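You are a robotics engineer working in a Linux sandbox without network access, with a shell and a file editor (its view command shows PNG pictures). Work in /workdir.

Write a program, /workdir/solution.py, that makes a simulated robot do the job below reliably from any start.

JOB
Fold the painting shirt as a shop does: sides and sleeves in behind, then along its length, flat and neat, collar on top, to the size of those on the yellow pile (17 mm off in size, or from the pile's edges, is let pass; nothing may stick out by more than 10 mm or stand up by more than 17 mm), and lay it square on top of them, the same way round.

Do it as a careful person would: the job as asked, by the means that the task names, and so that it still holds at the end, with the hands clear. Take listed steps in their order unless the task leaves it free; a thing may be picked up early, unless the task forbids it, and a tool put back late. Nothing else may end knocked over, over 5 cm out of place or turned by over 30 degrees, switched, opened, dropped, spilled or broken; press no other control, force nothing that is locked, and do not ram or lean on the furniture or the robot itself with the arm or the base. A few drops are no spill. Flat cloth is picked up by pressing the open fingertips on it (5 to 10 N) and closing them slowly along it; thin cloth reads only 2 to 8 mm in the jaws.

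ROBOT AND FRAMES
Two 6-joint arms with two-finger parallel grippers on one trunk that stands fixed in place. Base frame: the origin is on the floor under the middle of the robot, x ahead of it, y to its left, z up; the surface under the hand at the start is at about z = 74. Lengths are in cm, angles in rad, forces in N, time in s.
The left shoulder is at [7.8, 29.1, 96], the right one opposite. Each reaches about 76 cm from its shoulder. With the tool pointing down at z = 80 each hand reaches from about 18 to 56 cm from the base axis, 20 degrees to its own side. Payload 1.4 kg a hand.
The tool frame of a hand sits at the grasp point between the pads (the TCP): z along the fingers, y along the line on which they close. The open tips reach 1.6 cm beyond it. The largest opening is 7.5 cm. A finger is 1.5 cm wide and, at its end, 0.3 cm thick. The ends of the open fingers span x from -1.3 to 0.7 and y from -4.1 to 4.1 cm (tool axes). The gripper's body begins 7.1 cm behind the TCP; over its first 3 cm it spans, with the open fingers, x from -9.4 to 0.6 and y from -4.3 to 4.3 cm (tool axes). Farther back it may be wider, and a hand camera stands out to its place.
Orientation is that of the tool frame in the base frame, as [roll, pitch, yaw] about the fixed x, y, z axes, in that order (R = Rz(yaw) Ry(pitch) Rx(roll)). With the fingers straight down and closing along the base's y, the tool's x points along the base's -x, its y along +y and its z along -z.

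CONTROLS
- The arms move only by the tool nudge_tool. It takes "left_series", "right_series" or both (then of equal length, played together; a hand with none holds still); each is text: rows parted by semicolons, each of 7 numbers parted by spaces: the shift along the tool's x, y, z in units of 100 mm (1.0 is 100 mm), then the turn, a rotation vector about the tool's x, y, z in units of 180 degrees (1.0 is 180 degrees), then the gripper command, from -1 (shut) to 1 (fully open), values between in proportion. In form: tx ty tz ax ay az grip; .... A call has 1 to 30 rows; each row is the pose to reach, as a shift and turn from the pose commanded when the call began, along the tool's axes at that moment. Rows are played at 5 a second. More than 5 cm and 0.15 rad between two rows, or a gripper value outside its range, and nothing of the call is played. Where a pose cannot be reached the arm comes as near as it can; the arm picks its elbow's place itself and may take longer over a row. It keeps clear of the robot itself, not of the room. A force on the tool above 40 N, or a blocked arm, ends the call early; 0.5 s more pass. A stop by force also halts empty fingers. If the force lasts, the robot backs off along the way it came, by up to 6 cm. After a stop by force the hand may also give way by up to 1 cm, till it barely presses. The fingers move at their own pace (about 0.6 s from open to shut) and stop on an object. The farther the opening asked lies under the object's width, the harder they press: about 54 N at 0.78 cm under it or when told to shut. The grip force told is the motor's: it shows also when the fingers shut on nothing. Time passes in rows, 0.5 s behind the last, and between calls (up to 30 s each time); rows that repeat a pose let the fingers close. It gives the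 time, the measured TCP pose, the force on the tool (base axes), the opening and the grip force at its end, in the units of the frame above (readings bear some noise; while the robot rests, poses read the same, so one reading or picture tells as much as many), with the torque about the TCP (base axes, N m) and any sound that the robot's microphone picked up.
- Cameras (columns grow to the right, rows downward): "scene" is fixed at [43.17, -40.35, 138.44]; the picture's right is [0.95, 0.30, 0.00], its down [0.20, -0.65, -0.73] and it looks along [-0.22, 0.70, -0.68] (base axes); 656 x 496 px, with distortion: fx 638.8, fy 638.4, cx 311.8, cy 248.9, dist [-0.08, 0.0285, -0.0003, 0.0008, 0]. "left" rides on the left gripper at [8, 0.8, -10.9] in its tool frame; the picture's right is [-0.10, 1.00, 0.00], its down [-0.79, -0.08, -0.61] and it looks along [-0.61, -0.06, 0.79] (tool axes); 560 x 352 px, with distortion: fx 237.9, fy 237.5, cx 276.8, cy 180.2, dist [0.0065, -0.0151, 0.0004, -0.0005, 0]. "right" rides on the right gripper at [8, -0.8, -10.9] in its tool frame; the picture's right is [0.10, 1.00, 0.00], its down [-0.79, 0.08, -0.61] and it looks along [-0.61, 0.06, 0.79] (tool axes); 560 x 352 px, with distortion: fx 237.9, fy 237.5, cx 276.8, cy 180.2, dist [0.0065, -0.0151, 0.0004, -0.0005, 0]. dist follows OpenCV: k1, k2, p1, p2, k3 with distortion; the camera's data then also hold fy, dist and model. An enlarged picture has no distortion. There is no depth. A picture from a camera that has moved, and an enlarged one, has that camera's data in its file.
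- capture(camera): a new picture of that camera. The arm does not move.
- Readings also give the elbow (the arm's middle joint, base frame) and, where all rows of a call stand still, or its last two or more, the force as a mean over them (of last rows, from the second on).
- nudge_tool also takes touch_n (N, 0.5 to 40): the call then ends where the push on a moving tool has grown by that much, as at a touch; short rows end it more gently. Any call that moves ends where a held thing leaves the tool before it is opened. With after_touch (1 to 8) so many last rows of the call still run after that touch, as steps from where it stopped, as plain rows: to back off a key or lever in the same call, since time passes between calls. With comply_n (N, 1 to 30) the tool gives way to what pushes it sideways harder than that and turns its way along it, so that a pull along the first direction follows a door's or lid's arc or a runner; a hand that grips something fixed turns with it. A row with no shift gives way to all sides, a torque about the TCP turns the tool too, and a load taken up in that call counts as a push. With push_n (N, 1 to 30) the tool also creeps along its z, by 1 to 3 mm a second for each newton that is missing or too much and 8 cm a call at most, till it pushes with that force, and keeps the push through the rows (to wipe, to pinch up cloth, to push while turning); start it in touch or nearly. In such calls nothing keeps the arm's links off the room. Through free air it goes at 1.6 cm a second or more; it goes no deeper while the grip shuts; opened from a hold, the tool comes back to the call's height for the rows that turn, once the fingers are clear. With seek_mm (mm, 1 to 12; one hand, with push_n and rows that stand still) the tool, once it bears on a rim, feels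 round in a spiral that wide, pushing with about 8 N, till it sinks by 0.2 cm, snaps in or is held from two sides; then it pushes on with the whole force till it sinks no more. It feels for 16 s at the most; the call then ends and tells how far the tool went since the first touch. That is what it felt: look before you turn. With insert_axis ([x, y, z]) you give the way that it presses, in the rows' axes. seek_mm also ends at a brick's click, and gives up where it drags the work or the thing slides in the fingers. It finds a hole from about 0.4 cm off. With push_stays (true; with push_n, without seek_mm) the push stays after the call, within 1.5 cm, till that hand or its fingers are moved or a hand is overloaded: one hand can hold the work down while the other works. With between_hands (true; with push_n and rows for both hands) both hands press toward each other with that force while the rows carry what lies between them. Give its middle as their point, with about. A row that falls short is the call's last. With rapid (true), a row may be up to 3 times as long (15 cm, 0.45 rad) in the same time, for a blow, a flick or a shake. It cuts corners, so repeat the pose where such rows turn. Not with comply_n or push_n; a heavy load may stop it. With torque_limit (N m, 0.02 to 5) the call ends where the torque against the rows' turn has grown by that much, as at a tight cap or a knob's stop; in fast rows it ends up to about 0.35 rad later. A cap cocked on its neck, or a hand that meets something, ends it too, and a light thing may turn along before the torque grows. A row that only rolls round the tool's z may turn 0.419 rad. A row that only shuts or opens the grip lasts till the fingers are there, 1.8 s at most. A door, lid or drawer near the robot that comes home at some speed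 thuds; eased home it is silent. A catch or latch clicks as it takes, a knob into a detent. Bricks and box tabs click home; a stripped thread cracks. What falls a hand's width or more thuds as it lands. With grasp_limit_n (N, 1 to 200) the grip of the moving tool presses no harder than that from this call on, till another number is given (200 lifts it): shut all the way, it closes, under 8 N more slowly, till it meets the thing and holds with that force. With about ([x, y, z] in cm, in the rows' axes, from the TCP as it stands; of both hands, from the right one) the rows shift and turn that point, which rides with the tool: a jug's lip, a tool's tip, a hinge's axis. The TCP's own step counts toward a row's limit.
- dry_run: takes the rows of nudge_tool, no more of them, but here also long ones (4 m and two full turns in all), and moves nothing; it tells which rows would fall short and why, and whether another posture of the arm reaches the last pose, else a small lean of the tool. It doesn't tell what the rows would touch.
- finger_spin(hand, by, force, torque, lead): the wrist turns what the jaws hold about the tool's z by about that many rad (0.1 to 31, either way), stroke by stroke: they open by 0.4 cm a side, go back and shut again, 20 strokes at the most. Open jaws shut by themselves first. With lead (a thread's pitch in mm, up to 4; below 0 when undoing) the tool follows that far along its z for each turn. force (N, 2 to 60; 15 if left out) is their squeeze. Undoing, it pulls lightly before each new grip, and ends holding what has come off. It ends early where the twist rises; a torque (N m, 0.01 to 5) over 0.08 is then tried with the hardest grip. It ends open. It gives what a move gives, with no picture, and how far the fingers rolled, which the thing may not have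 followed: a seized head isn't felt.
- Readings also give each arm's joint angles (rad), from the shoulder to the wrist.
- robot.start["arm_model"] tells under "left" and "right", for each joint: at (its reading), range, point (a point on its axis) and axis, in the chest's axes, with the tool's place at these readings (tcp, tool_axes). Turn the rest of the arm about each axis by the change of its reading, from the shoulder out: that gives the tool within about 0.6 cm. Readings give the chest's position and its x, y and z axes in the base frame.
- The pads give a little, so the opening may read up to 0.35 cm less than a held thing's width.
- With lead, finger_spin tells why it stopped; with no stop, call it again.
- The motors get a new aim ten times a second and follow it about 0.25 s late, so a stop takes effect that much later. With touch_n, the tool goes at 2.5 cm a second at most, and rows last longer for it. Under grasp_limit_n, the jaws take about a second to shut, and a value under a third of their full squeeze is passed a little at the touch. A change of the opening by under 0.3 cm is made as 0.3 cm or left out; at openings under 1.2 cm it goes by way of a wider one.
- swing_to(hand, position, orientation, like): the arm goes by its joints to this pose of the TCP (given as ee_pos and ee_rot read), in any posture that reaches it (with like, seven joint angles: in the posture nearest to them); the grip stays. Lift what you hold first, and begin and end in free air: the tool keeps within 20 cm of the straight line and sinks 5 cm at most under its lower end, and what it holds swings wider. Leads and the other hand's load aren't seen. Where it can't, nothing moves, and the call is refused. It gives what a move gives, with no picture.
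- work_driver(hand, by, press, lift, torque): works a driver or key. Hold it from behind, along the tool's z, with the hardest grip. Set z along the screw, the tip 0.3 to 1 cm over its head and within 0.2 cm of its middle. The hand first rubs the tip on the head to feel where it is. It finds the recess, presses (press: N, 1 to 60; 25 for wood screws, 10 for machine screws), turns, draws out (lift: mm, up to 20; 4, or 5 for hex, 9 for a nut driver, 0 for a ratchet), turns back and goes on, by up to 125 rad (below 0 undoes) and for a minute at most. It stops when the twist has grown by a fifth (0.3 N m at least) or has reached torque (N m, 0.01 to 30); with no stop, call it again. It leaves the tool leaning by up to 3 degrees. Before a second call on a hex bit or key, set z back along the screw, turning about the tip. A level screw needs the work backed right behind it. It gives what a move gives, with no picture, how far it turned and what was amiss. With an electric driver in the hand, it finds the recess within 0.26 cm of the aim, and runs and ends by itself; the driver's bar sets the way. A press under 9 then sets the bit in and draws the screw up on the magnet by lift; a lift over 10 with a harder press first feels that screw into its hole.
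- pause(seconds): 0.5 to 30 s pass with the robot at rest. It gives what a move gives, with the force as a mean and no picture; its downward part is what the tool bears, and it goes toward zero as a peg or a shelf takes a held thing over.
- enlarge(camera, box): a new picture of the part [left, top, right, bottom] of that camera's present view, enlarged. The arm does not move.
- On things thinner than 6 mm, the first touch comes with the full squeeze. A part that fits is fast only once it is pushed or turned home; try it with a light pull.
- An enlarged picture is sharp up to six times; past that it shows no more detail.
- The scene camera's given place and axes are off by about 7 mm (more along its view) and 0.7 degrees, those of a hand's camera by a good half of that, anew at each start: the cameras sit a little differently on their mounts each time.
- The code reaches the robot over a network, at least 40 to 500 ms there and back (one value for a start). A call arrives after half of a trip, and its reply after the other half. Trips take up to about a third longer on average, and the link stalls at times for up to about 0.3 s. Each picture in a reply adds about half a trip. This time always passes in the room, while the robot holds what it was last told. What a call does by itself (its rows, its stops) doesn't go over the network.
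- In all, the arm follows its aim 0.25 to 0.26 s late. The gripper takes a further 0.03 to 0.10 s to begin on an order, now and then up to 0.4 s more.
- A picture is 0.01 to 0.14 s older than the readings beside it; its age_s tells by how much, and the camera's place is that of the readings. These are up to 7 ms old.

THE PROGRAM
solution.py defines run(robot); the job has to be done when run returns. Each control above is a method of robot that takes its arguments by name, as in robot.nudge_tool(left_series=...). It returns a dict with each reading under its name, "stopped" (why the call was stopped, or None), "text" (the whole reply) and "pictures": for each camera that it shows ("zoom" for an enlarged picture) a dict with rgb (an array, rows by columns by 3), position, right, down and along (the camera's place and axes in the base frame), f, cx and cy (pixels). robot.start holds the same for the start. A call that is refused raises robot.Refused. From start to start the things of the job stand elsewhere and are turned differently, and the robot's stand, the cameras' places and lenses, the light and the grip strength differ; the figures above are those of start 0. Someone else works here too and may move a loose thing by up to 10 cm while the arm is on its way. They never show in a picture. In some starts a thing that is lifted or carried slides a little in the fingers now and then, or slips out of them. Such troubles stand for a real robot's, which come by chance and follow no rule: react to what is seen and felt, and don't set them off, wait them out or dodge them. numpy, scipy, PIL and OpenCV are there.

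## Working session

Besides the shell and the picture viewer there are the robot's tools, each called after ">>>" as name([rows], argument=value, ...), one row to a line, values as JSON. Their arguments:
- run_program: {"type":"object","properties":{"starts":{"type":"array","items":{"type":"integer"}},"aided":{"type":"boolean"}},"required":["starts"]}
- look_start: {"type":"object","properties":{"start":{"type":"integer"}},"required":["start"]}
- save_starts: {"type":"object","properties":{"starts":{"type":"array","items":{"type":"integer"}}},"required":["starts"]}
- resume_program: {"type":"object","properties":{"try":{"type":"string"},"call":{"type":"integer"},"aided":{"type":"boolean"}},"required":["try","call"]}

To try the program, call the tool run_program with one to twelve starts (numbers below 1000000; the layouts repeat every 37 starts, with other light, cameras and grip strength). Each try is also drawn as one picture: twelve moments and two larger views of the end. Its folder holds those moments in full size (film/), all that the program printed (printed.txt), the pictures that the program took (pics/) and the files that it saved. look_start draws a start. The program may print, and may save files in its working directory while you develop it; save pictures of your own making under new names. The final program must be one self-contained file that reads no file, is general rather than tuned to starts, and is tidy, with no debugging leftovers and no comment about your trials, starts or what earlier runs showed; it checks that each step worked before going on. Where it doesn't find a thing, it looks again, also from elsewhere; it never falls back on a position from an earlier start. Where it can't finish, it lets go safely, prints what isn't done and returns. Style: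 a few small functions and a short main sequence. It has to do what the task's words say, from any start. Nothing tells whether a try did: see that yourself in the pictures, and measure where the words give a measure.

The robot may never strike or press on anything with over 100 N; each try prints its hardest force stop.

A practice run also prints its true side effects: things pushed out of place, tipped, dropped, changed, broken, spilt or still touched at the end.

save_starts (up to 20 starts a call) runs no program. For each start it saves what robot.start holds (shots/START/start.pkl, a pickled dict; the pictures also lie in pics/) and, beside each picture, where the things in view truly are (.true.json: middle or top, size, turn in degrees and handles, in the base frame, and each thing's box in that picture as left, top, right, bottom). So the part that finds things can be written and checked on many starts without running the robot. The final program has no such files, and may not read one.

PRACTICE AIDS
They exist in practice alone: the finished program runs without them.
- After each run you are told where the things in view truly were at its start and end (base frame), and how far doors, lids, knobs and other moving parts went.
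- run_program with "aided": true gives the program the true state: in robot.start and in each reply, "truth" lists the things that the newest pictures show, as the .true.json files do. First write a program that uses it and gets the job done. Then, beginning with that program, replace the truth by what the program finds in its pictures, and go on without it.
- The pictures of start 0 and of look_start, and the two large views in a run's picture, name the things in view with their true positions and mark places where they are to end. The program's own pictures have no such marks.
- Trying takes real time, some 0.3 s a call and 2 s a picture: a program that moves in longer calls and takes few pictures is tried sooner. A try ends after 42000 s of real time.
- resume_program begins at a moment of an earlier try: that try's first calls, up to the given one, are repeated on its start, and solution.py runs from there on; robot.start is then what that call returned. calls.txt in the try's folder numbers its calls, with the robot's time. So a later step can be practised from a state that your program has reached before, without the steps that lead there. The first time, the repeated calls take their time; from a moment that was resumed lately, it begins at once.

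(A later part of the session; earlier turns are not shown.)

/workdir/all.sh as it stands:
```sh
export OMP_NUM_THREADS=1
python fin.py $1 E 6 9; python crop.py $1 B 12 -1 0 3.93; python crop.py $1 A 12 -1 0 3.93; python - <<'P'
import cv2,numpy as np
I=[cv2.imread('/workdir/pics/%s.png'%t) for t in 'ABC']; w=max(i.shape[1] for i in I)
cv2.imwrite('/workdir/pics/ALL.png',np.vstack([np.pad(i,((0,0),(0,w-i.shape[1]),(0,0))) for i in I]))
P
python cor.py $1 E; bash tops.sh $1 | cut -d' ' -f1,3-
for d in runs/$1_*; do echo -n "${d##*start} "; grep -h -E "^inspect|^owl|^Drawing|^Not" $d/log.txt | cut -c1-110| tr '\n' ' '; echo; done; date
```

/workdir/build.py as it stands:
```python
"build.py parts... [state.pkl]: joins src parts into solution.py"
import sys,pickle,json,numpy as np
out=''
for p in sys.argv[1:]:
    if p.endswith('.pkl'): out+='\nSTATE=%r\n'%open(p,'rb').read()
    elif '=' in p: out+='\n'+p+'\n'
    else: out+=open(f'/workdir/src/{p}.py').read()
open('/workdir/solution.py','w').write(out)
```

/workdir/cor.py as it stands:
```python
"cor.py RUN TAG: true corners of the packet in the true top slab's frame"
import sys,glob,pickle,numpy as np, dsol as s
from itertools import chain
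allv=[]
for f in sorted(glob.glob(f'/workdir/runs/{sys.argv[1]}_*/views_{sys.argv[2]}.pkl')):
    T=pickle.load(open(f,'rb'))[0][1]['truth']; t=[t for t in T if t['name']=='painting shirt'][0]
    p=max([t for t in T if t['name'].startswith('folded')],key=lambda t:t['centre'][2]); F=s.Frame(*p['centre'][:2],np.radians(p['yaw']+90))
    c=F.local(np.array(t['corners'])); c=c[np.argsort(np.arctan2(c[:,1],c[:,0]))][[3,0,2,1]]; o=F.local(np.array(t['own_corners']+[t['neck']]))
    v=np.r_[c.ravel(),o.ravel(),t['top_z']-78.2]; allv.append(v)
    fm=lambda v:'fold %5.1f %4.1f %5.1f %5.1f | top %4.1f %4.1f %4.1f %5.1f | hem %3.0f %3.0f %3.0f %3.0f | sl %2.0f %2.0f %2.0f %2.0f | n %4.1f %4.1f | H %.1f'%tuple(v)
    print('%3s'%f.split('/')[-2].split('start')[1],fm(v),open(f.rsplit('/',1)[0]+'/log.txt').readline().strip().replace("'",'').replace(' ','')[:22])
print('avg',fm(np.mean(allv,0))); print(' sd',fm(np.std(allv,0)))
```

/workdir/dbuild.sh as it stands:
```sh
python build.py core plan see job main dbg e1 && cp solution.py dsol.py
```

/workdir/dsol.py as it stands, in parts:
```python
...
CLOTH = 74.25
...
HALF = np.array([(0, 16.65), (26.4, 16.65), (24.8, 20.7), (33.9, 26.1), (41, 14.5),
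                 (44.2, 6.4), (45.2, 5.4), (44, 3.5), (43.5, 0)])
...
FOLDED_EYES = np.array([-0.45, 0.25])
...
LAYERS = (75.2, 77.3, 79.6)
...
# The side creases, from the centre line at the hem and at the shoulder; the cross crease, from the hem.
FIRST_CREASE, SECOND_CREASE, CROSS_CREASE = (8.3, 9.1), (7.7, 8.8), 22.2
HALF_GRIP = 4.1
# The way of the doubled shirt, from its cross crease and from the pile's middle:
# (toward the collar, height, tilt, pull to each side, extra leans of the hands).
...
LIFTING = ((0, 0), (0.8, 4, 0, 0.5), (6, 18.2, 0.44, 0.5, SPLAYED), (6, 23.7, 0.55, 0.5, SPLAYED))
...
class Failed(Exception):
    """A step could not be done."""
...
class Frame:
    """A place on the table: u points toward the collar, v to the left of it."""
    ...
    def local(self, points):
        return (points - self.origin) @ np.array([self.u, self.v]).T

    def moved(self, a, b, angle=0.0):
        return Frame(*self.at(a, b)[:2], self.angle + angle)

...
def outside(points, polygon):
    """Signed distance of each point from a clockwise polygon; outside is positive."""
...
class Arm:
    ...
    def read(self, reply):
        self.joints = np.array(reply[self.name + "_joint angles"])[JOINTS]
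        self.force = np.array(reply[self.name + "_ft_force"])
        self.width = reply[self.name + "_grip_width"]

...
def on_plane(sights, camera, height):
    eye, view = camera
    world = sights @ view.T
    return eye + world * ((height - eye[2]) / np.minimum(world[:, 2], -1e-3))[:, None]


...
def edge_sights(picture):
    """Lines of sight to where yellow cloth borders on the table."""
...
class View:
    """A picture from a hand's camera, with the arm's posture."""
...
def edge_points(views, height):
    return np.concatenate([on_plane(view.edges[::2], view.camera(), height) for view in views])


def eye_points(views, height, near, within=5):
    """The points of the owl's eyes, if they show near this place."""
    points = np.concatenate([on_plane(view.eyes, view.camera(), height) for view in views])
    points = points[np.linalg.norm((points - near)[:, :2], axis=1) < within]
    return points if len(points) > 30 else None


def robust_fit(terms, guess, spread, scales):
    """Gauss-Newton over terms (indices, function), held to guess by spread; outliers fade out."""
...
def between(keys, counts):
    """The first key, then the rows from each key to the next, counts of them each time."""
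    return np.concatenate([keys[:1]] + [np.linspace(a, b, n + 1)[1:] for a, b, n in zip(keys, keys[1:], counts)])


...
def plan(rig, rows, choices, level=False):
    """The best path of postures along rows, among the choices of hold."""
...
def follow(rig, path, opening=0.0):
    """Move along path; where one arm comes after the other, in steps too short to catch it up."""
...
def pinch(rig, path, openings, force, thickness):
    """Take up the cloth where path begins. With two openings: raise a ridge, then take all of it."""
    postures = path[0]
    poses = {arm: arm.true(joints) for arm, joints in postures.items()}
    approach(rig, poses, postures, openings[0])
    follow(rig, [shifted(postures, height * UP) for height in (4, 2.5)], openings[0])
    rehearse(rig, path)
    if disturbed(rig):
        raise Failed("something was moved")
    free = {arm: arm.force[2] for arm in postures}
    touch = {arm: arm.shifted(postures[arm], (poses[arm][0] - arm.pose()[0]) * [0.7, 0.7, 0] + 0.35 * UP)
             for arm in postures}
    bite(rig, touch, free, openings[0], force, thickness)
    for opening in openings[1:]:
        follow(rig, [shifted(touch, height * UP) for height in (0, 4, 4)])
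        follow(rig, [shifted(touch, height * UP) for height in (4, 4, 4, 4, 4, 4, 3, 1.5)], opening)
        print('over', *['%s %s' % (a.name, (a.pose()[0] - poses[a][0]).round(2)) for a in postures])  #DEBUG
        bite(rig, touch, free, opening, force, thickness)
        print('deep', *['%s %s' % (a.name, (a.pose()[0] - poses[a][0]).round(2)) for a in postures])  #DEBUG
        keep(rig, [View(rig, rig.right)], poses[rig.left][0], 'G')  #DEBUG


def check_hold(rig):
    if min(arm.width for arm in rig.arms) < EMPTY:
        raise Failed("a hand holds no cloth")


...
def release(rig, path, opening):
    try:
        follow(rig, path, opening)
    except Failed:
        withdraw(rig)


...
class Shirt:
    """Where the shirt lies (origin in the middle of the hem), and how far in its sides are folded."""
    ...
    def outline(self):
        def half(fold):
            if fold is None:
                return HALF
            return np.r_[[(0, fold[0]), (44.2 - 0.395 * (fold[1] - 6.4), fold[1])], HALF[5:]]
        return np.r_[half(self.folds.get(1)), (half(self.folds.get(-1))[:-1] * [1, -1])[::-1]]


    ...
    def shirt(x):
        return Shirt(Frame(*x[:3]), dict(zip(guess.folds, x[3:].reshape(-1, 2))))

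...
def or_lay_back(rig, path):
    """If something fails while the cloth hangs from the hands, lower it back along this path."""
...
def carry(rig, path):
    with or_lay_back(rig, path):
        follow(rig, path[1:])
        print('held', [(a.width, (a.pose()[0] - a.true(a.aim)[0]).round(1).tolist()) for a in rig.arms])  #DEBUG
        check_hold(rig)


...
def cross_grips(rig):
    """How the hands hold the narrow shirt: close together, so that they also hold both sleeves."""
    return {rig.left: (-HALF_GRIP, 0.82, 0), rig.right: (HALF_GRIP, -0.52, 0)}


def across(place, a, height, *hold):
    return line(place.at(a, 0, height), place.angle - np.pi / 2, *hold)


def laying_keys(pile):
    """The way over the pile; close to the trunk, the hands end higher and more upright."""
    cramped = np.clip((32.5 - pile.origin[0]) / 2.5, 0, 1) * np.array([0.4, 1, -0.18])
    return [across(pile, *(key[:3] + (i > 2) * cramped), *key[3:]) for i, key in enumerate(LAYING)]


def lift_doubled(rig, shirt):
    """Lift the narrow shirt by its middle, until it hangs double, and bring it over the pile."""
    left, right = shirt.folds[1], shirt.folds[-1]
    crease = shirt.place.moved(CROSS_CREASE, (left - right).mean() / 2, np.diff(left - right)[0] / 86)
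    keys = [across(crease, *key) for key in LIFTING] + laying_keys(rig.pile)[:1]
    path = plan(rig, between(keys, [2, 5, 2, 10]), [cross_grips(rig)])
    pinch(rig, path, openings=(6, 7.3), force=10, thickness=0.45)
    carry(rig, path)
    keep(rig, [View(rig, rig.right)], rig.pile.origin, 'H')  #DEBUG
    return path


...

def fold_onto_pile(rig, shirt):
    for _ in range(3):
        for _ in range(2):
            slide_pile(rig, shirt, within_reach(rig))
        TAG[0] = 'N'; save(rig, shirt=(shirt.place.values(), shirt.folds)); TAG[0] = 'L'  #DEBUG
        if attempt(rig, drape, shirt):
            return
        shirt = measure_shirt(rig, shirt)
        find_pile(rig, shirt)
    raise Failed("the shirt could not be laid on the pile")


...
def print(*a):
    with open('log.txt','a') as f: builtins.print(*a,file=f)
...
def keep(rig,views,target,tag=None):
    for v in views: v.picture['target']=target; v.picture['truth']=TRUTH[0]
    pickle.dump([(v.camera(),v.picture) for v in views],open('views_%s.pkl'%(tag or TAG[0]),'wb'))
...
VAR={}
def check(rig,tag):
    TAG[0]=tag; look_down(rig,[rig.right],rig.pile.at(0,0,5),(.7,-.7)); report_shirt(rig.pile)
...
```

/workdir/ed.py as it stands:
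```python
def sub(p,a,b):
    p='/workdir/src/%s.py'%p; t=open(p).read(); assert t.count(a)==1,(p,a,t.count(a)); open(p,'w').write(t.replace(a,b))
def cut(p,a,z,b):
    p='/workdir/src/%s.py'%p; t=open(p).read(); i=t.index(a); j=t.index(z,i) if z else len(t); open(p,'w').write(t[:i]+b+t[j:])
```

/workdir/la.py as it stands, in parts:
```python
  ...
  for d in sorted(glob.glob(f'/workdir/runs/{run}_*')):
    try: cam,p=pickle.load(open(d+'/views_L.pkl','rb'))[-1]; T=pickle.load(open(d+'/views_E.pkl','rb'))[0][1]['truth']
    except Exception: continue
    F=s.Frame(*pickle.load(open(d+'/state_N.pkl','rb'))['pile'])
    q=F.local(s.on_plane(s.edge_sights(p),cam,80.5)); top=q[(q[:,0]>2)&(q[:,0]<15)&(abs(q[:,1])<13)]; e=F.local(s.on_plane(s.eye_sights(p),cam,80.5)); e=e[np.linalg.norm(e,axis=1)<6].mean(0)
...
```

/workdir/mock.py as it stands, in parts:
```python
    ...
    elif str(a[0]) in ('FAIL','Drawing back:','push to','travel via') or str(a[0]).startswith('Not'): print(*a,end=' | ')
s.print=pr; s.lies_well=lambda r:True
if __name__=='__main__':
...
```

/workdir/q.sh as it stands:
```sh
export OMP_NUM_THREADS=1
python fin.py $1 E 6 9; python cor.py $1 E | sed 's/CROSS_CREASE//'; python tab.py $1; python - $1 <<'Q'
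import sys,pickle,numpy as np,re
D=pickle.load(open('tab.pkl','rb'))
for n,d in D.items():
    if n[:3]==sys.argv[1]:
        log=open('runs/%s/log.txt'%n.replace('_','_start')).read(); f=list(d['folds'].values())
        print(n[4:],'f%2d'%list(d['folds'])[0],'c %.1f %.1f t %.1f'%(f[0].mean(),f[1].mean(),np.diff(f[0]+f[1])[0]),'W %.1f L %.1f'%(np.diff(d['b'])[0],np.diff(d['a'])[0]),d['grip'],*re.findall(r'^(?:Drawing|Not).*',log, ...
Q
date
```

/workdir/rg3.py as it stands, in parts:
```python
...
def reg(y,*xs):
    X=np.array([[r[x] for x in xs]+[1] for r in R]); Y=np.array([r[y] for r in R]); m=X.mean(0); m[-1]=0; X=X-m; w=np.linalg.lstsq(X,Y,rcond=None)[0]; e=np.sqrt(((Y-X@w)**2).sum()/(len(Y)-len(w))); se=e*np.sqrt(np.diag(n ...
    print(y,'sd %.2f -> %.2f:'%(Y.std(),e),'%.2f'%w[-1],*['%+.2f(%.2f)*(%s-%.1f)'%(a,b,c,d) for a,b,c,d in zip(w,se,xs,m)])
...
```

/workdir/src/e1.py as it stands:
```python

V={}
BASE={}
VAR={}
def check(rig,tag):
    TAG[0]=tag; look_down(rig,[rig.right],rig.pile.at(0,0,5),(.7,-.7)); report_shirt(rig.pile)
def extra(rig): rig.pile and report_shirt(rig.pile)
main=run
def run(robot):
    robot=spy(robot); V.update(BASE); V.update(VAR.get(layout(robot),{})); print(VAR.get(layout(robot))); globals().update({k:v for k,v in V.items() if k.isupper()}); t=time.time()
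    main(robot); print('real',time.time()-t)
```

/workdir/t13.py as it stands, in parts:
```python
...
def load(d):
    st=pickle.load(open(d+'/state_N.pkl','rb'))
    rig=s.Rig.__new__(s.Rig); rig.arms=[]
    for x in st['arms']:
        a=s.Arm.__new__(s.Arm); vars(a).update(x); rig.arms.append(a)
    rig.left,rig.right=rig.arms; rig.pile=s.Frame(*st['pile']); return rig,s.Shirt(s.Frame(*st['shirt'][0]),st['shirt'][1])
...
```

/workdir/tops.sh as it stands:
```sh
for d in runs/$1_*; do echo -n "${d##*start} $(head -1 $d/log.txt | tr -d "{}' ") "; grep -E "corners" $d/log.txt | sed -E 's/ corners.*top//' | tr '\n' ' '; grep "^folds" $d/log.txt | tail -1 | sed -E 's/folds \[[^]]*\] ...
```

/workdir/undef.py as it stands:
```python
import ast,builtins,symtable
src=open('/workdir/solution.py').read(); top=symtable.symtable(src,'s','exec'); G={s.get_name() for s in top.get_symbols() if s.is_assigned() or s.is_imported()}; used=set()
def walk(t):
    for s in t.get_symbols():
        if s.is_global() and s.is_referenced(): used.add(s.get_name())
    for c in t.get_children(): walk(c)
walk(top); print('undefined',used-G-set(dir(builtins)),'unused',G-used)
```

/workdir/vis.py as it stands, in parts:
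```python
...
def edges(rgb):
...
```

```bash
cd /workdir && export OMP_NUM_THREADS=1; cat > rg4.py <<'P'
from rg3 import *
import dsol as s
for n,r in zip(G,R):
    d='runs/'+n; log=open(d+'/log.txt').read()
    r['ea'],r['eb'],r['et']=map(float,re.findall(r'^pile N .* err \((.*?)\)',log,re.M)[-1].split())
    o=re.findall(r'^owl \[(.*?)\]',log,re.M); r['oa'],r['ob'],_=map(float,o[0].split()); r['la'],r['lb'],_=map(float,o[-1].split())
    cam,p=pickle.load(open(d+'/views_L.pkl','rb'))[-1]; F=s.Frame(*pickle.load(open(d+'/state_N.pkl','rb'))['pile'])
    q=F.local(s.on_plane(s.edge_sights(p),cam,77.3)); pr=q[(q[:,0]<-7)&(q[:,0]>-12)&(abs(q[:,1]+8.5)<2.5)]; pn=q[(abs(q[:,0]+11)<2.5)&(abs(q[:,1]+2)<4)]
    r['pr']=pr[:,1].min() if len(pr) else -8.8; r['pn']=np.median(pn[:,0]) if len(pn)>10 else -11
    if n[-4:] in sys.argv: print(n,{k:round(float(v),1) for k,v in r.items()})
print({k:np.std([r[k] for r in R]).round(2).item() for k in 'ea eb et oa ob pr pn'.split()})
reg('top','ct','eb','et'); reg('top','ct','pr','ob','lb'); reg('fold','eb','et'); reg('fold','pr','ob','lb'); reg('af','ea','ca','ha'); reg('af','pn','oa','ca','ha'); reg('an','ea','ca','ha'); reg('an','pn','oa','la','ca','ha')
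P
python rg4.py 5052 5058
```

```text
062_start5052 {'ca': -9.7, 'cb': -1.4, 'ct': -7.5, 'ha': 6.7, 'hb': 0.4, 'ht': 0.5, 'top': -2.7, 'neck': -3.2, 'fold': -1.6, 'hem': -1.3, 'an': 9.0, 'af': -11.5, 'ah': 8.0, 'first': -1.0, 'half': 4.1, 'hemw': 15.5, 'shw': 16.3, 'gap': 2.0, 'gap0': 1.6, 'W': 19.3, 'H': 2.8, 'asym': -0.5, 'tw': -0.7, 'px': 34.8, 'py': -37.5, 'pa': 3.9, 'ea': -1.2, 'eb': -0.4, 'et': 1.0, 'oa': -0.1, 'ob': -0.3, 'la': -1.6, 'lb': -0.5, 'pr': -8.2, 'pn': -11.1}
062_start5058 {'ca': -8.0, 'cb': -1.8, 'ct': -0.1, 'ha': 8.0, 'hb': -0.4, 'ht': -0.6, 'top': -0.9, 'neck': -1.4, 'fold': -0.7, 'hem': 0.3, 'an': 12.0, 'af': -9.2, 'ah': 7.9, 'first': 1.0, 'half': 4.1, 'hemw': 17.7, 'shw': 17.1, 'gap': 6.9, 'gap0': 5.3, 'W': 19.7, 'H': 3.5, 'asym': 0.4, 'tw': 1.4, 'px': 30.0, 'py': -32.8, 'pa': -3.6, 'ea': 0.1, 'eb': -0.3, 'et': 0.0, 'oa': -0.0, 'ob': 0.1, 'la': 1.3, 'lb': -0.7, 'pr': -8.8, 'pn': -10.7}
{'ea': 0.52, 'eb': 0.29, 'et': 0.77, 'oa': 0.35, 'ob': 0.29, 'pr': 0.32, 'pn': 0.24}
top sd 0.88 -> 0.71: 0.16 +0.17(0.03)*(ct-0.6) -0.06(0.36)*(eb--0.1) +0.10(0.14)*(et-0.8)
top sd 0.88 -> 0.66: 0.16 +0.15(0.03)*(ct-0.6) -0.65(0.30)*(pr--8.9) -0.29(0.35)*(ob--0.3) +0.16(0.18)*(lb--0.2)
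fold sd 0.54 -> 0.50: -0.53 +0.52(0.26)*(eb--0.1) -0.30(0.10)*(et-0.8)
fold sd 0.54 -> 0.42: -0.53 -0.99(0.19)*(pr--8.9) +0.72(0.22)*(ob--0.3) +0.26(0.11)*(lb--0.2)
af sd 0.50 -> 0.52: -10.27 +0.02(0.16)*(ea--0.6) +0.07(0.13)*(ca--8.5) +0.04(0.12)*(ha-7.6)
af sd 0.50 -> 0.51: -10.27 +0.40(0.41)*(pn--10.9) -0.49(0.28)*(oa-0.1) +0.02(0.13)*(ca--8.5) +0.06(0.12)*(ha-7.6)
an sd 0.61 -> 0.59: 10.43 +0.12(0.17)*(ea--0.6) +0.21(0.15)*(ca--8.5) +0.28(0.13)*(ha-7.6)
an sd 0.61 -> 0.52: 10.43 -0.01(0.43)*(pn--10.9) -0.17(0.29)*(oa-0.1) +0.42(0.12)*(la-0.3) +0.05(0.14)*(ca--8.5) +0.15(0.12)*(ha-7.6)
```

```bash
cd /workdir && export OMP_NUM_THREADS=1; python - <<'P'
from ed import *
cut('job',"def lift_doubled","def fold_onto_pile",'''def lifting_path(rig, shirt):
    """The way from the middle of the narrow shirt up, until it hangs double, and over the pile."""
    left, right = shirt.folds[1], shirt.folds[-1]
    crease = shirt.place.moved(CROSS_CREASE, (left - right).mean() / 2, np.diff(left - right)[0] / 86)
    keys = [across(crease, *key) for key in LIFTING] + laying_keys(rig.pile)[:1]
    return plan(rig, between(keys, [2, 5, 2, 10]), [cross_grips(rig)])


def laying_path(rig, turned):
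    """The way down onto the pile and the way off it, for a shirt that is turned so in the hands."""
    goal = rig.pile.moved(-10.3, 0.5, -0.025 - 0.48 * turned).moved(10.3, 0)
    path = plan(rig, between(laying_keys(goal), [3, 6, 3, 2, 2]), [cross_grips(rig)])
    return path[:-4], path[-5:]


def collar_turn(rig, shirt):
    """How far the collar has turned, now that the ridge has drawn it toward the hands."""
    def miss(x):
        return outside(neck.moved(*x).local(points) + HALF[-1], shirt.outline())

    neck = shirt.place.moved(HALF[-1, 0] - RIDGE, 0)
    view = View(rig, rig.right)
    keep(rig, [view], neck.origin, 'G')  #DEBUG
    points = edge_points([view], CLOTH + 0.45)
    points = points[(abs(neck.local(points) - [2, 0]) < [6, 12]).all(1)]
    ahead, _, turned = robust_fit([(np.arange(3), miss)], np.zeros(3), np.array([3, 2, 0.2]), (3, 2, 1, 0.5, 0.3, 0.3))
    print('collar', len(points), ahead.round(1), np.degrees(turned).round(1))  #DEBUG
    if ahead > 3:
        raise Failed("the hands took up too little cloth")
    return np.clip(turned, -0.15, 0.15)


def watch_pile(rig):
    """With the shirt hanging over it: if the pile has left its place, go by its owl."""
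    view = View(rig, rig.right)
    keep(rig, [view], rig.pile.origin, 'H')  #DEBUG
    eyes = eye_points([view], LAYERS[1] + 0.5, rig.pile.origin, 14)
    shift = np.zeros(2) if eyes is None else rig.pile.local(eyes).mean(0) - FOLDED_EYES
    print('owl', shift.round(1))  #DEBUG
    if np.linalg.norm(shift) > 3:
        rig.pile = rig.pile.moved(*shift)


def drape(rig, shirt):
    """Fold the shirt along its length and lay it on the pile."""
    laying_path(rig, 0)     # fails before the shirt is touched if the pile is out of reach
    lifting = lifting_path(rig, shirt)
    pinch(rig, lifting, openings=(6, 7.3), force=10, thickness=0.45)
    turned = collar_turn(rig, shirt)
    carry(rig, lifting)
    watch_pile(rig)
    with or_lay_back(rig, lifting):
        down, away = laying_path(rig, turned)
    follow(rig, down)
    keep(rig, [View(rig, rig.right)], rig.pile.origin, 'L')  #DEBUG
    check_hold(rig)
    release(rig, away, 3)


''')
sub('plan',"        keep(rig, [View(rig, rig.right)], poses[rig.left][0], 'G')  #DEBUG\n","")
sub('core',"(8.3, 9.1), (7.7, 8.8), 22.2\nHALF_GRIP = 4.1\n","""(7.6, 9.8), (7.1, 9.5), 22.2
# For the cross fold: each hand's distance from the centre line, and the height of the ridge that they hold.
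HALF_GRIP, RIDGE = 3.9, 8.4
""")
P
sed -i 's/^def check(rig,tag):/def put_pile_back(*a): pass\ndef check(rig,tag): pass\ndef check0(rig,tag):/' src/e1.py
sed -i 's/s.lies_well=lambda r:True/s.collar_turn=lambda *a:0.05/' mock.py; sed -i 's/+\[3.8\]/+[3.9]/' rg3.py
bash dbuild.sh; python undef.py; python - <<'P'
import dsol as s,pickle,glob,builtins
s.print=lambda *a:builtins.print(*a[1:],end=' | '); s.keep=lambda *a:0
class W:
    def __init__(v,c,p): v.c=c; v.edges=s.edge_sights(p)
    def camera(v): return v.c
class R: right=0
for d in sorted(glob.glob('runs/062*')):
    st=pickle.load(open(d+'/state_N.pkl','rb')); w=W(*pickle.load(open(d+'/views_G.pkl','rb'))[-1]); s.View=lambda *a:w
    S=s.Shirt(s.Frame(*st['shirt'][0]),st['shirt'][1]); s.collar_turn(R,S)
w.edges=w.edges[:0]; s.collar_turn(R,S)
P
python mock.py 26
```

```text
undefined {'STATE'} unused {'check0', 'sides', 'true_frame', 'resume_rig', 'snap'}
149 -0.6 3.4 | 149 -0.9 4.5 | 167 -1.3 -7.0 | 130 0.6 0.4 | 180 -0.5 -6.7 | 265 0.1 -6.5 | 205 0.5 -0.7 | 256 -0.3 1.1 | 144 -0.8 -1.9 | 53 -0.2 7.1 | 190 -0.2 -1.2 | 84 -0.2 6.9 | 0 0.0 0.0 | 
 26 1.5/1.6@18 g2 | 1.0/1.6@9 g4 | push to (31.4 -33.7 0) | 0.0/0.0@0 | 0.0/0.3@13 g8 | 0.6/0.6@0 g5 | 0.0/0.3@13 g8 | 0.0/0.2@7 | 
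```

```bash
cd /workdir && export OMP_NUM_THREADS=1; cat > rg5.py <<'P'
from rg3 import *
import dsol as s
data=[]
for n in G:
    st=pickle.load(open('runs/'+n+'/state_N.pkl','rb')); c,p=pickle.load(open('runs/'+n+'/views_G.pkl','rb'))[-1]
    data.append((s.Shirt(s.Frame(*st['shirt'][0]),st['shirt'][1]),c,s.edge_sights(p)[::2]))
for z in (74.7,75.5):
 for lo,bw in ((-4,12),(-1.5,12),(-4,7)):
  for sc in ((3,2,1,.5,.3,.3),(3,2,1,1,.6,.6),(3,2,1.5,1.5,1.5)):
    X=[]
    for S,c,e in data:
        neck=S.place.moved(35.1,-1); P=s.on_plane(e,c,z); q=neck.local(P); P=P[(q[:,0]>lo)&(q[:,0]<8)&(abs(q[:,1])<bw)]
        X.append(s.robust_fit([(np.arange(3),lambda x:s.outside(neck.moved(*x).local(P)+s.HALF[-1],S.outline()))],np.zeros(3),np.array([3,2,.2]),sc))
    t=np.degrees(np.array(X)[:,2]); y=np.array([r['top'] for r in R]); print(z,lo,bw,sc[-1],'r %.2f sd %.1f'%(np.corrcoef(t,y)[0,1],t.std()),np.polyfit(t,y,1).round(2))
P
python rg5.py
```

```text
74.7 -4 12 0.3 r 0.53 sd 3.5 [0.13 0.13]
74.7 -4 12 0.6 r 0.55 sd 3.4 [0.14 0.11]
74.7 -4 12 1.5 r 0.55 sd 3.3 [0.15 0.08]
74.7 -1.5 12 0.3 r 0.60 sd 3.8 [ 0.14 -0.  ]
74.7 -1.5 12 0.6 r 0.61 sd 3.7 [ 0.14 -0.01]
74.7 -1.5 12 1.5 r 0.61 sd 3.4 [0.16 0.  ]
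74.7 -4 7 0.3 r 0.59 sd 4.5 [0.12 0.05]
74.7 -4 7 0.6 r 0.58 sd 4.0 [0.13 0.07]
74.7 -4 7 1.5 r 0.58 sd 3.4 [0.15 0.1 ]
75.5 -4 12 0.3 r 0.54 sd 3.6 [0.13 0.21]
75.5 -4 12 0.6 r 0.56 sd 3.5 [0.14 0.19]
75.5 -4 12 1.5 r 0.56 sd 3.3 [0.15 0.17]
75.5 -1.5 12 0.3 r 0.48 sd 4.2 [0.1  0.07]
75.5 -1.5 12 0.6 r 0.49 sd 3.7 [0.12 0.08]
75.5 -1.5 12 1.5 r 0.46 sd 3.2 [0.13 0.11]
75.5 -4 7 0.3 r 0.54 sd 5.0 [0.09 0.11]
75.5 -4 7 0.6 r 0.54 sd 4.4 [0.11 0.12]
75.5 -4 7 1.5 r 0.53 sd 3.8 [0.12 0.15]
```

```bash
cd /workdir && export OMP_NUM_THREADS=1; python - <<'P'
from ed import *
sub('job',"- RIDGE, 0)","- RIDGE, -1)")
sub('job',"[2, 0]) < [6, 12]","[2.5, 0]) < [4, 12]")
sub('job',"(3, 2, 1, 0.5, 0.3, 0.3))","(3, 2, 1.5, 1.5, 1.5))")
sub('job',"0.48 * turned","0.45 * turned")
P
bash dbuild.sh; python -c "print([5106+i for i in (0,2,4,7,9,11,14,15,18,20,26,29)])"
```

```text
[5106, 5108, 5110, 5113, 5115, 5117, 5120, 5121, 5124, 5126, 5132, 5135]
```

>>> run_program(starts=[5106,5108,5110,5113,5115,5117,5120,5121,5124,5126,5132,5135], aided=true)

```text
start 5106: the program ran to its end; ended at 281 s after 157 calls; force stops 0; side effects: sh pile was pushed out of place; picture: runs/063_start5106/film.png
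truly, at the start (base frame, cm): painting shirt middle [44.9, 9.9, 74.2], its own corners (two of the hem, then the upper outer ends) [[18.2, 20.0, 74.2], [26.8, -12.2, 74.2], [62.5, -11.6, 74.3], [49.5, 37.2, 74.3]], the middle of its top edge [64.5, 15.1, 74.2], 100% lying open; folded painting shirt middle [33.3, -36.1, 77.1], turned -114.0 degrees; folded painting shirt middle [34.2, -35.6, 75.0], turned -116.0 degrees
truly, at the end (base frame, cm): painting shirt middle [35.3, -30.0, 79.3], its own corners (two of the hem, then the upper outer ends) [[42.6, -26.7, 78.6], [41.5, -31.0, 78.4], [40.1, -26.5, 79.9], [41.5, -34.3, 79.3]], the middle of its top edge [46.7, -33.3, 78.4], 29% lying open; folded painting shirt middle [35.7, -30.2, 77.1], turned -96.0 degrees; folded painting shirt middle [36.6, -30.6, 75.0], turned -97.0 degrees

start 5108: the program ran to its end; ended at 290 s after 158 calls; force stops 0; side effects: sh pile was pushed out of place; picture: runs/063_start5108/film.png
truly, at the start (base frame, cm): painting shirt middle [46.4, -3.0, 74.2], its own corners (two of the hem, then the upper outer ends) [[21.4, 10.7, 74.2], [25.5, -22.4, 74.2], [60.9, -26.7, 74.3], [54.7, 23.4, 74.3]], the middle of its top edge [66.5, -0.6, 74.2], 100% lying open; folded painting shirt middle [32.7, -49.2, 77.1], turned -85.0 degrees; folded painting shirt middle [33.9, -48.5, 75.0], turned -87.0 degrees
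truly, at the end (base frame, cm): painting shirt middle [31.8, -34.2, 79.5], its own corners (two of the hem, then the upper outer ends) [[38.9, -32.5, 78.3], [38.8, -35.1, 78.4], [36.2, -29.8, 79.8], [38.7, -37.9, 79.2]], the middle of its top edge [43.2, -34.6, 78.3], 28% lying open; folded painting shirt middle [32.0, -34.1, 77.1], turned -91.0 degrees; folded painting shirt middle [33.1, -33.9, 75.0], turned -91.0 degrees

start 5110: the program ran to its end; ended at 162 s after 143 calls; force stops 0; side effects: none; picture: runs/063_start5110/film.png
truly, at the start (base frame, cm): painting shirt middle [51.6, 15.1, 74.2], its own corners (two of the hem, then the upper outer ends) [[28.1, 31.3, 74.2], [28.8, -2.0, 74.2], [63.6, -9.9, 74.3], [62.6, 40.6, 74.3]], the middle of its top edge [71.9, 15.5, 74.2], 100% lying open; folded painting shirt middle [38.6, -28.6, 77.1], turned -60.0 degrees; folded painting shirt middle [39.2, -28.1, 75.0], turned -62.0 degrees
truly, at the end (base frame, cm): painting shirt middle [51.6, 15.1, 74.2], its own corners (two of the hem, then the upper outer ends) [[28.1, 31.3, 74.2], [28.8, -2.0, 74.2], [63.6, -9.9, 74.3], [62.6, 40.6, 74.3]], the middle of its top edge [71.9, 15.5, 74.2], 100% lying open; folded painting shirt middle [38.6, -28.6, 77.1], turned -60.0 degrees; folded painting shirt middle [39.2, -28.1, 75.0], turned -62.0 degrees

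start 5113: the program ran to its end; ended at 235 s after 138 calls; force stops 0; side effects: none; picture: runs/063_start5113/film.png
truly, at the start (base frame, cm): painting shirt middle [44.4, 13.0, 74.2], its own corners (two of the hem, then the upper outer ends) [[22.4, 31.1, 74.2], [20.2, -2.1, 74.2], [54.2, -13.0, 74.3], [57.5, 37.4, 74.3]], the middle of its top edge [64.7, 11.6, 74.2], 100% lying open; folded painting shirt middle [32.8, -21.8, 77.1], turned -91.0 degrees; folded painting shirt middle [33.8, -21.7, 75.0], turned -94.0 degrees
truly, at the end (base frame, cm): painting shirt middle [32.5, -21.8, 79.3], its own corners (two of the hem, then the upper outer ends) [[40.7, -21.3, 78.5], [41.5, -23.6, 78.8], [38.5, -18.3, 79.3], [36.6, -27.2, 79.9]], the middle of its top edge [43.5, -22.1, 78.3], 26% lying open; folded painting shirt middle [32.8, -21.8, 77.1], turned -91.0 degrees; folded painting shirt middle [33.8, -21.7, 75.0], turned -94.0 degrees

start 5115: the program ran to its end; ended at 260 s after 155 calls; force stops 0; side effects: sh pile was pushed out of place; picture: runs/063_start5115/film.png
truly, at the start (base frame, cm): painting shirt middle [44.8, 6.5, 74.2], its own corners (two of the hem, then the upper outer ends) [[23.1, 25.0, 74.2], [20.4, -8.2, 74.2], [54.2, -19.5, 74.3], [58.3, 30.8, 74.3]], the middle of its top edge [65.0, 4.9, 74.2], 100% lying open; folded painting shirt middle [33.3, -33.7, 77.1], turned -81.0 degrees; folded painting shirt middle [34.4, -32.6, 75.0], turned -84.0 degrees
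truly, at the end (base frame, cm): painting shirt middle [32.6, -27.9, 79.4], its own corners (two of the hem, then the upper outer ends) [[37.3, -21.7, 79.4], [38.6, -29.2, 78.5], [37.0, -24.0, 79.3], [38.8, -32.4, 79.4]], the middle of its top edge [43.8, -29.0, 78.3], 28% lying open; folded painting shirt middle [32.9, -27.7, 77.1], turned -93.0 degrees; folded painting shirt middle [33.9, -27.7, 75.0], turned -93.0 degrees

start 5117: the program ran to its end; ended at 305 s after 156 calls; force stops 0; side effects: sh pile was pushed out of place; picture: runs/063_start5117/film.png
truly, at the start (base frame, cm): painting shirt middle [46.8, 12.1, 74.2], its own corners (two of the hem, then the upper outer ends) [[21.6, 25.5, 74.2], [26.1, -7.5, 74.2], [61.6, -11.4, 74.3], [54.8, 38.6, 74.3]], the middle of its top edge [66.9, 14.8, 74.2], 100% lying open; folded painting shirt middle [49.5, -32.7, 77.1], turned -78.0 degrees; folded painting shirt middle [50.6, -31.5, 75.0], turned -81.0 degrees
truly, at the end (base frame, cm): painting shirt middle [46.0, -24.0, 79.1], its own corners (two of the hem, then the upper outer ends) [[49.4, -11.8, 76.3], [52.9, -23.1, 78.6], [52.3, -20.4, 79.2], [52.3, -22.2, 78.4]], the middle of its top edge [57.1, -24.1, 78.3], 33% lying open; folded painting shirt middle [46.3, -24.0, 77.1], turned -76.0 degrees; folded painting shirt middle [47.5, -23.1, 75.0], turned -76.0 degrees

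start 5120: the program ran to its end; ended at 274 s after 159 calls; force stops 0; side effects: sh pile was pushed out of place; picture: runs/063_start5120/film.png
truly, at the start (base frame, cm): painting shirt middle [47.1, 0.0, 74.2], its own corners (two of the hem, then the upper outer ends) [[21.2, 11.9, 74.2], [27.6, -20.8, 74.2], [63.2, -22.5, 74.3], [53.5, 27.0, 74.3]], the middle of its top edge [67.0, 3.9, 74.2], 100% lying open; folded painting shirt middle [45.3, -45.6, 77.1], turned -114.0 degrees; folded painting shirt middle [46.2, -45.2, 75.0], turned -117.0 degrees
truly, at the end (base frame, cm): painting shirt middle [47.1, -27.1, 79.3], its own corners (two of the hem, then the upper outer ends) [[54.4, -21.9, 78.3], [55.6, -25.5, 78.6], [50.0, -21.7, 79.6], [53.8, -28.9, 79.6]], the middle of its top edge [57.9, -24.5, 78.3], 28% lying open; folded painting shirt middle [47.6, -27.0, 77.1], turned -71.0 degrees; folded painting shirt middle [48.4, -26.4, 75.0], turned -72.0 degrees

start 5121: the program ran to its end; ended at 267 s after 159 calls; force stops 0; side effects: sh pile was pushed out of place; picture: runs/063_start5121/film.png
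truly, at the start (base frame, cm): painting shirt middle [46.0, -1.4, 74.2], its own corners (two of the hem, then the upper outer ends) [[21.8, 13.6, 74.2], [24.1, -19.6, 74.2], [59.2, -25.7, 74.3], [55.7, 24.6, 74.3]], the middle of its top edge [66.2, 0.1, 74.2], 100% lying open; folded painting shirt middle [46.9, -48.3, 77.1], turned -115.0 degrees; folded painting shirt middle [47.8, -47.8, 75.0], turned -118.0 degrees
truly, at the end (base frame, cm): painting shirt middle [49.9, -22.9, 79.3], its own corners (two of the hem, then the upper outer ends) [[57.9, -21.3, 78.4], [57.6, -24.0, 78.9], [55.5, -17.7, 79.8], [55.0, -27.3, 80.0]], the middle of its top edge [60.7, -21.8, 79.0], 27% lying open; folded painting shirt middle [50.5, -22.2, 77.1], turned -82.0 degrees; folded painting shirt middle [51.6, -21.2, 75.0], turned -82.0 degrees

start 5124: the program ran to its end; ended at 259 s after 155 calls; force stops 0; side effects: sh pile was pushed out of place; picture: runs/063_start5124/film.png
truly, at the start (base frame, cm): painting shirt middle [52.3, 10.9, 74.2], its own corners (two of the hem, then the upper outer ends) [[27.7, 25.3, 74.2], [30.8, -7.8, 74.2], [66.0, -13.2, 74.3], [61.4, 37.0, 74.3]], the middle of its top edge [72.5, 12.7, 74.2], 100% lying open; folded painting shirt middle [45.1, -35.5, 77.1], turned -97.0 degrees; folded painting shirt middle [46.1, -35.8, 75.0], turned -99.0 degrees
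truly, at the end (base frame, cm): painting shirt middle [43.8, -29.9, 79.2], its own corners (two of the hem, then the upper outer ends) [[52.8, -25.4, 78.9], [52.0, -30.4, 78.7], [47.8, -25.1, 79.7], [47.3, -33.4, 79.4]], the middle of its top edge [55.1, -28.2, 78.3], 29% lying open; folded painting shirt middle [45.3, -29.3, 77.1], turned -79.0 degrees; folded painting shirt middle [46.4, -28.6, 75.0], turned -82.0 degrees

start 5126: the program ran to its end; ended at 270 s after 137 calls; force stops 0; side effects: none; picture: runs/063_start5126/film.png
truly, at the start (base frame, cm): painting shirt middle [42.2, 13.9, 74.2], its own corners (two of the hem, then the upper outer ends) [[20.3, 32.2, 74.2], [17.9, -1.0, 74.2], [51.8, -12.1, 74.3], [55.5, 38.2, 74.3]], the middle of its top edge [62.4, 12.4, 74.2], 100% lying open; folded painting shirt middle [36.1, -37.0, 77.1], turned -87.0 degrees; folded painting shirt middle [37.2, -36.4, 75.0], turned -90.0 degrees
truly, at the end (base frame, cm): painting shirt middle [35.5, -36.3, 79.3], its own corners (two of the hem, then the upper outer ends) [[44.3, -33.2, 78.3], [45.2, -38.3, 79.0], [39.9, -32.7, 79.7], [40.1, -41.7, 80.2]], the middle of its top edge [46.0, -35.9, 78.4], 27% lying open; folded painting shirt middle [36.1, -37.0, 77.1], turned -87.0 degrees; folded painting shirt middle [37.2, -36.4, 75.0], turned -90.0 degrees

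start 5132: the program ran to its end; ended at 273 s after 155 calls; force stops 0; side effects: sh pile was pushed out of place; picture: runs/063_start5132/film.png
truly, at the start (base frame, cm): painting shirt middle [43.3, 2.0, 74.2], its own corners (two of the hem, then the upper outer ends) [[21.4, 20.2, 74.2], [19.1, -13.0, 74.2], [53.0, -24.0, 74.3], [56.5, 26.3, 74.3]], the middle of its top edge [63.5, 0.5, 74.2], 100% lying open; folded painting shirt middle [31.2, -41.9, 77.1], turned -75.0 degrees; folded painting shirt middle [32.2, -40.7, 75.0], turned -78.0 degrees
truly, at the end (base frame, cm): painting shirt middle [30.9, -33.3, 79.4], its own corners (two of the hem, then the upper outer ends) [[38.3, -30.3, 78.6], [36.8, -36.0, 78.6], [36.1, -30.4, 79.5], [36.4, -35.2, 79.6]], the middle of its top edge [42.2, -35.0, 77.1], 29% lying open; folded painting shirt middle [30.1, -32.9, 77.1], turned -95.0 degrees; folded painting shirt middle [31.1, -33.1, 75.0], turned -94.0 degrees

start 5135: the program ran to its end; ended at 245 s after 155 calls; force stops 0; side effects: sh pile was pushed out of place; picture: runs/063_start5135/film.png
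truly, at the start (base frame, cm): painting shirt middle [43.9, 6.9, 74.2], its own corners (two of the hem, then the upper outer ends) [[17.6, 17.9, 74.2], [25.1, -14.5, 74.2], [60.7, -15.2, 74.3], [49.4, 34.0, 74.3]], the middle of its top edge [63.7, 11.4, 74.2], 100% lying open; folded painting shirt middle [31.8, -35.1, 77.1], turned -109.0 degrees; folded painting shirt middle [32.7, -34.8, 75.0], turned -112.0 degrees
truly, at the end (base frame, cm): painting shirt middle [32.5, -29.4, 79.3], its own corners (two of the hem, then the upper outer ends) [[41.3, -28.6, 78.7], [39.3, -31.1, 78.8], [38.4, -25.0, 80.0], [39.3, -30.5, 78.7]], the middle of its top edge [43.6, -29.4, 78.3], 28% lying open; folded painting shirt middle [33.4, -29.3, 77.1], turned -91.0 degrees; folded painting shirt middle [34.4, -29.3, 75.0], turned -91.0 degrees
```

```bash
cd /workdir && bash q.sh 063; grep -h "^collar" runs/063*/log.txt | cut -c7- | tr '\n' '|'; bash all.sh 063 >/dev/null
```

```text
5106 fold  -9.6  8.6 -11.0  -8.2 | top  9.5  9.9 10.8  -9.6 | hem   6   4   6  -0 | sl  4  4  6 -3 | n 11.3 -1.9 | H 3.3 None
5108 fold  -9.9  7.6 -10.1  -8.4 | top  9.9 10.1 11.1  -9.2 | hem   7   2   7  -1 | sl  4  4  7 -4 | n 11.2 -0.3 | H 3.4 None
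5113 fold -10.2  8.8  -9.5  -7.1 | top 11.0  7.9  8.3 -10.7 | hem   8   1   9  -2 | sl  6  4  4 -5 | n 10.7 -0.1 | H 3.3 None
5115 fold  -9.3  8.2  -9.7  -8.9 | top  9.8 10.2 11.3  -9.3 | hem   4   6   6  -1 | sl  4  4  6 -4 | n 11.0 -0.7 | H 3.3 None
5117 fold  -8.9 10.2 -10.8  -9.1 | top 10.0 10.2  9.7 -10.9 | hem   6  11   7  -1 | sl  7  2  6  0 | n 10.5 -2.7 | H 3.2 None
5120 fold -10.4  7.9 -10.3  -8.3 | top  9.4  9.6 10.1 -10.0 | hem   8   3   8  -1 | sl  4  4  5 -4 | n 10.6 -1.0 | H 2.6 None
5121 fold -10.2  8.0 -10.7  -8.5 | top  9.9  8.2  8.6 -10.7 | hem   7  -0   7  -3 | sl  6  4  4 -6 | n 10.2 -1.0 | H 2.9 None
5124 fold -10.4  9.5 -11.6  -8.5 | top  9.3  8.3  8.7 -10.9 | hem   8   2   6  -2 | sl  3  4  1 -4 | n  9.8 -0.8 | H 2.6 None
5126 fold -10.4  9.7 -10.3  -8.0 | top  9.7  9.7  9.0  -9.0 | hem   8   3   9  -2 | sl  4  4  4 -5 | n  9.9  0.6 | H 2.7 None
5132 fold  -8.1  8.5  -9.3  -9.4 | top 10.5  9.9 12.1 -10.0 | hem   8   3   7  -3 | sl  6  3  6 -2 | n 12.2 -1.0 | H 3.2 None
5135 fold -10.5  8.0 -10.1  -9.0 | top  8.0 10.7  9.4  -9.9 | hem   8   1   6  -2 | sl  5  4  6 -1 | n 10.2  0.1 | H 2.9 None
avg fold  -9.8  8.6 -10.3  -8.5 | top  9.7  9.5  9.9 -10.0 | hem   7   3   7  -2 | sl  5  4  5 -3 | n 10.7 -0.8 | H 3.0
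 sd fold   0.7  0.8   0.7   0.6 | top  0.7  0.9  1.2   0.7 | hem   1   3   1   1 | sl  1  1  2  2 | n  0.7  0.9 | H 0.3
248
5106 f 1 c 9.8 7.6 t 1.9 W 20.0 L 23.1 (0.82, 0.65)
5108 f 1 c 9.5 7.5 t 2.9 W 19.5 L 23.1 (0.72, 0.68)
5113 f-1 c 8.6 7.8 t 1.6 W 19.7 L 22.5 (0.69, 0.77)
5115 f 1 c 9.7 7.8 t 1.0 W 19.5 L 23.3 (0.69, 0.69)
5117 f 1 c 11.4 7.9 t 2.3 W 22.9 L 22.9 (0.65, 0.7) Not done: folding the shirt onto the pile; the shirt reaches too far over the pile's edges.
5120 f 1 c 8.3 8.4 t 2.6 W 19.7 L 22.5 (0.88, 0.66)
5121 f 1 c 8.3 8.3 t 1.5 W 19.3 L 22.7 (0.7, 0.67)
5124 f 1 c 8.8 9.1 t 0.3 W 20.5 L 22.4 (0.68, 0.64)
5126 f-1 c 8.8 8.5 t 1.6 W 18.8 L 22.0 (0.86, 0.84)
5132 f 1 c 9.5 8.4 t 2.6 W 20.2 L 23.6 (0.84, 0.7)
5135 f 1 c 8.5 8.8 t 2.0 W 20.8 L 22.2 (0.72, 0.66) Not done: folding the shirt onto the pile; the shirt reaches too far over the pile's edges.
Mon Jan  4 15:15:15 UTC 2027
 50 -0.2 -5.5| 247 0.3 3.2| 117 0.3 -2.0| 56 1.2 3.1| 258 0.4 3.2| 230 0.2 -0.5| 241 0.0 9.4| 70 0.1 2.6| 133 -0.6 -7.9| 69 0.6 2.7| 130 1.0 0.3|
```

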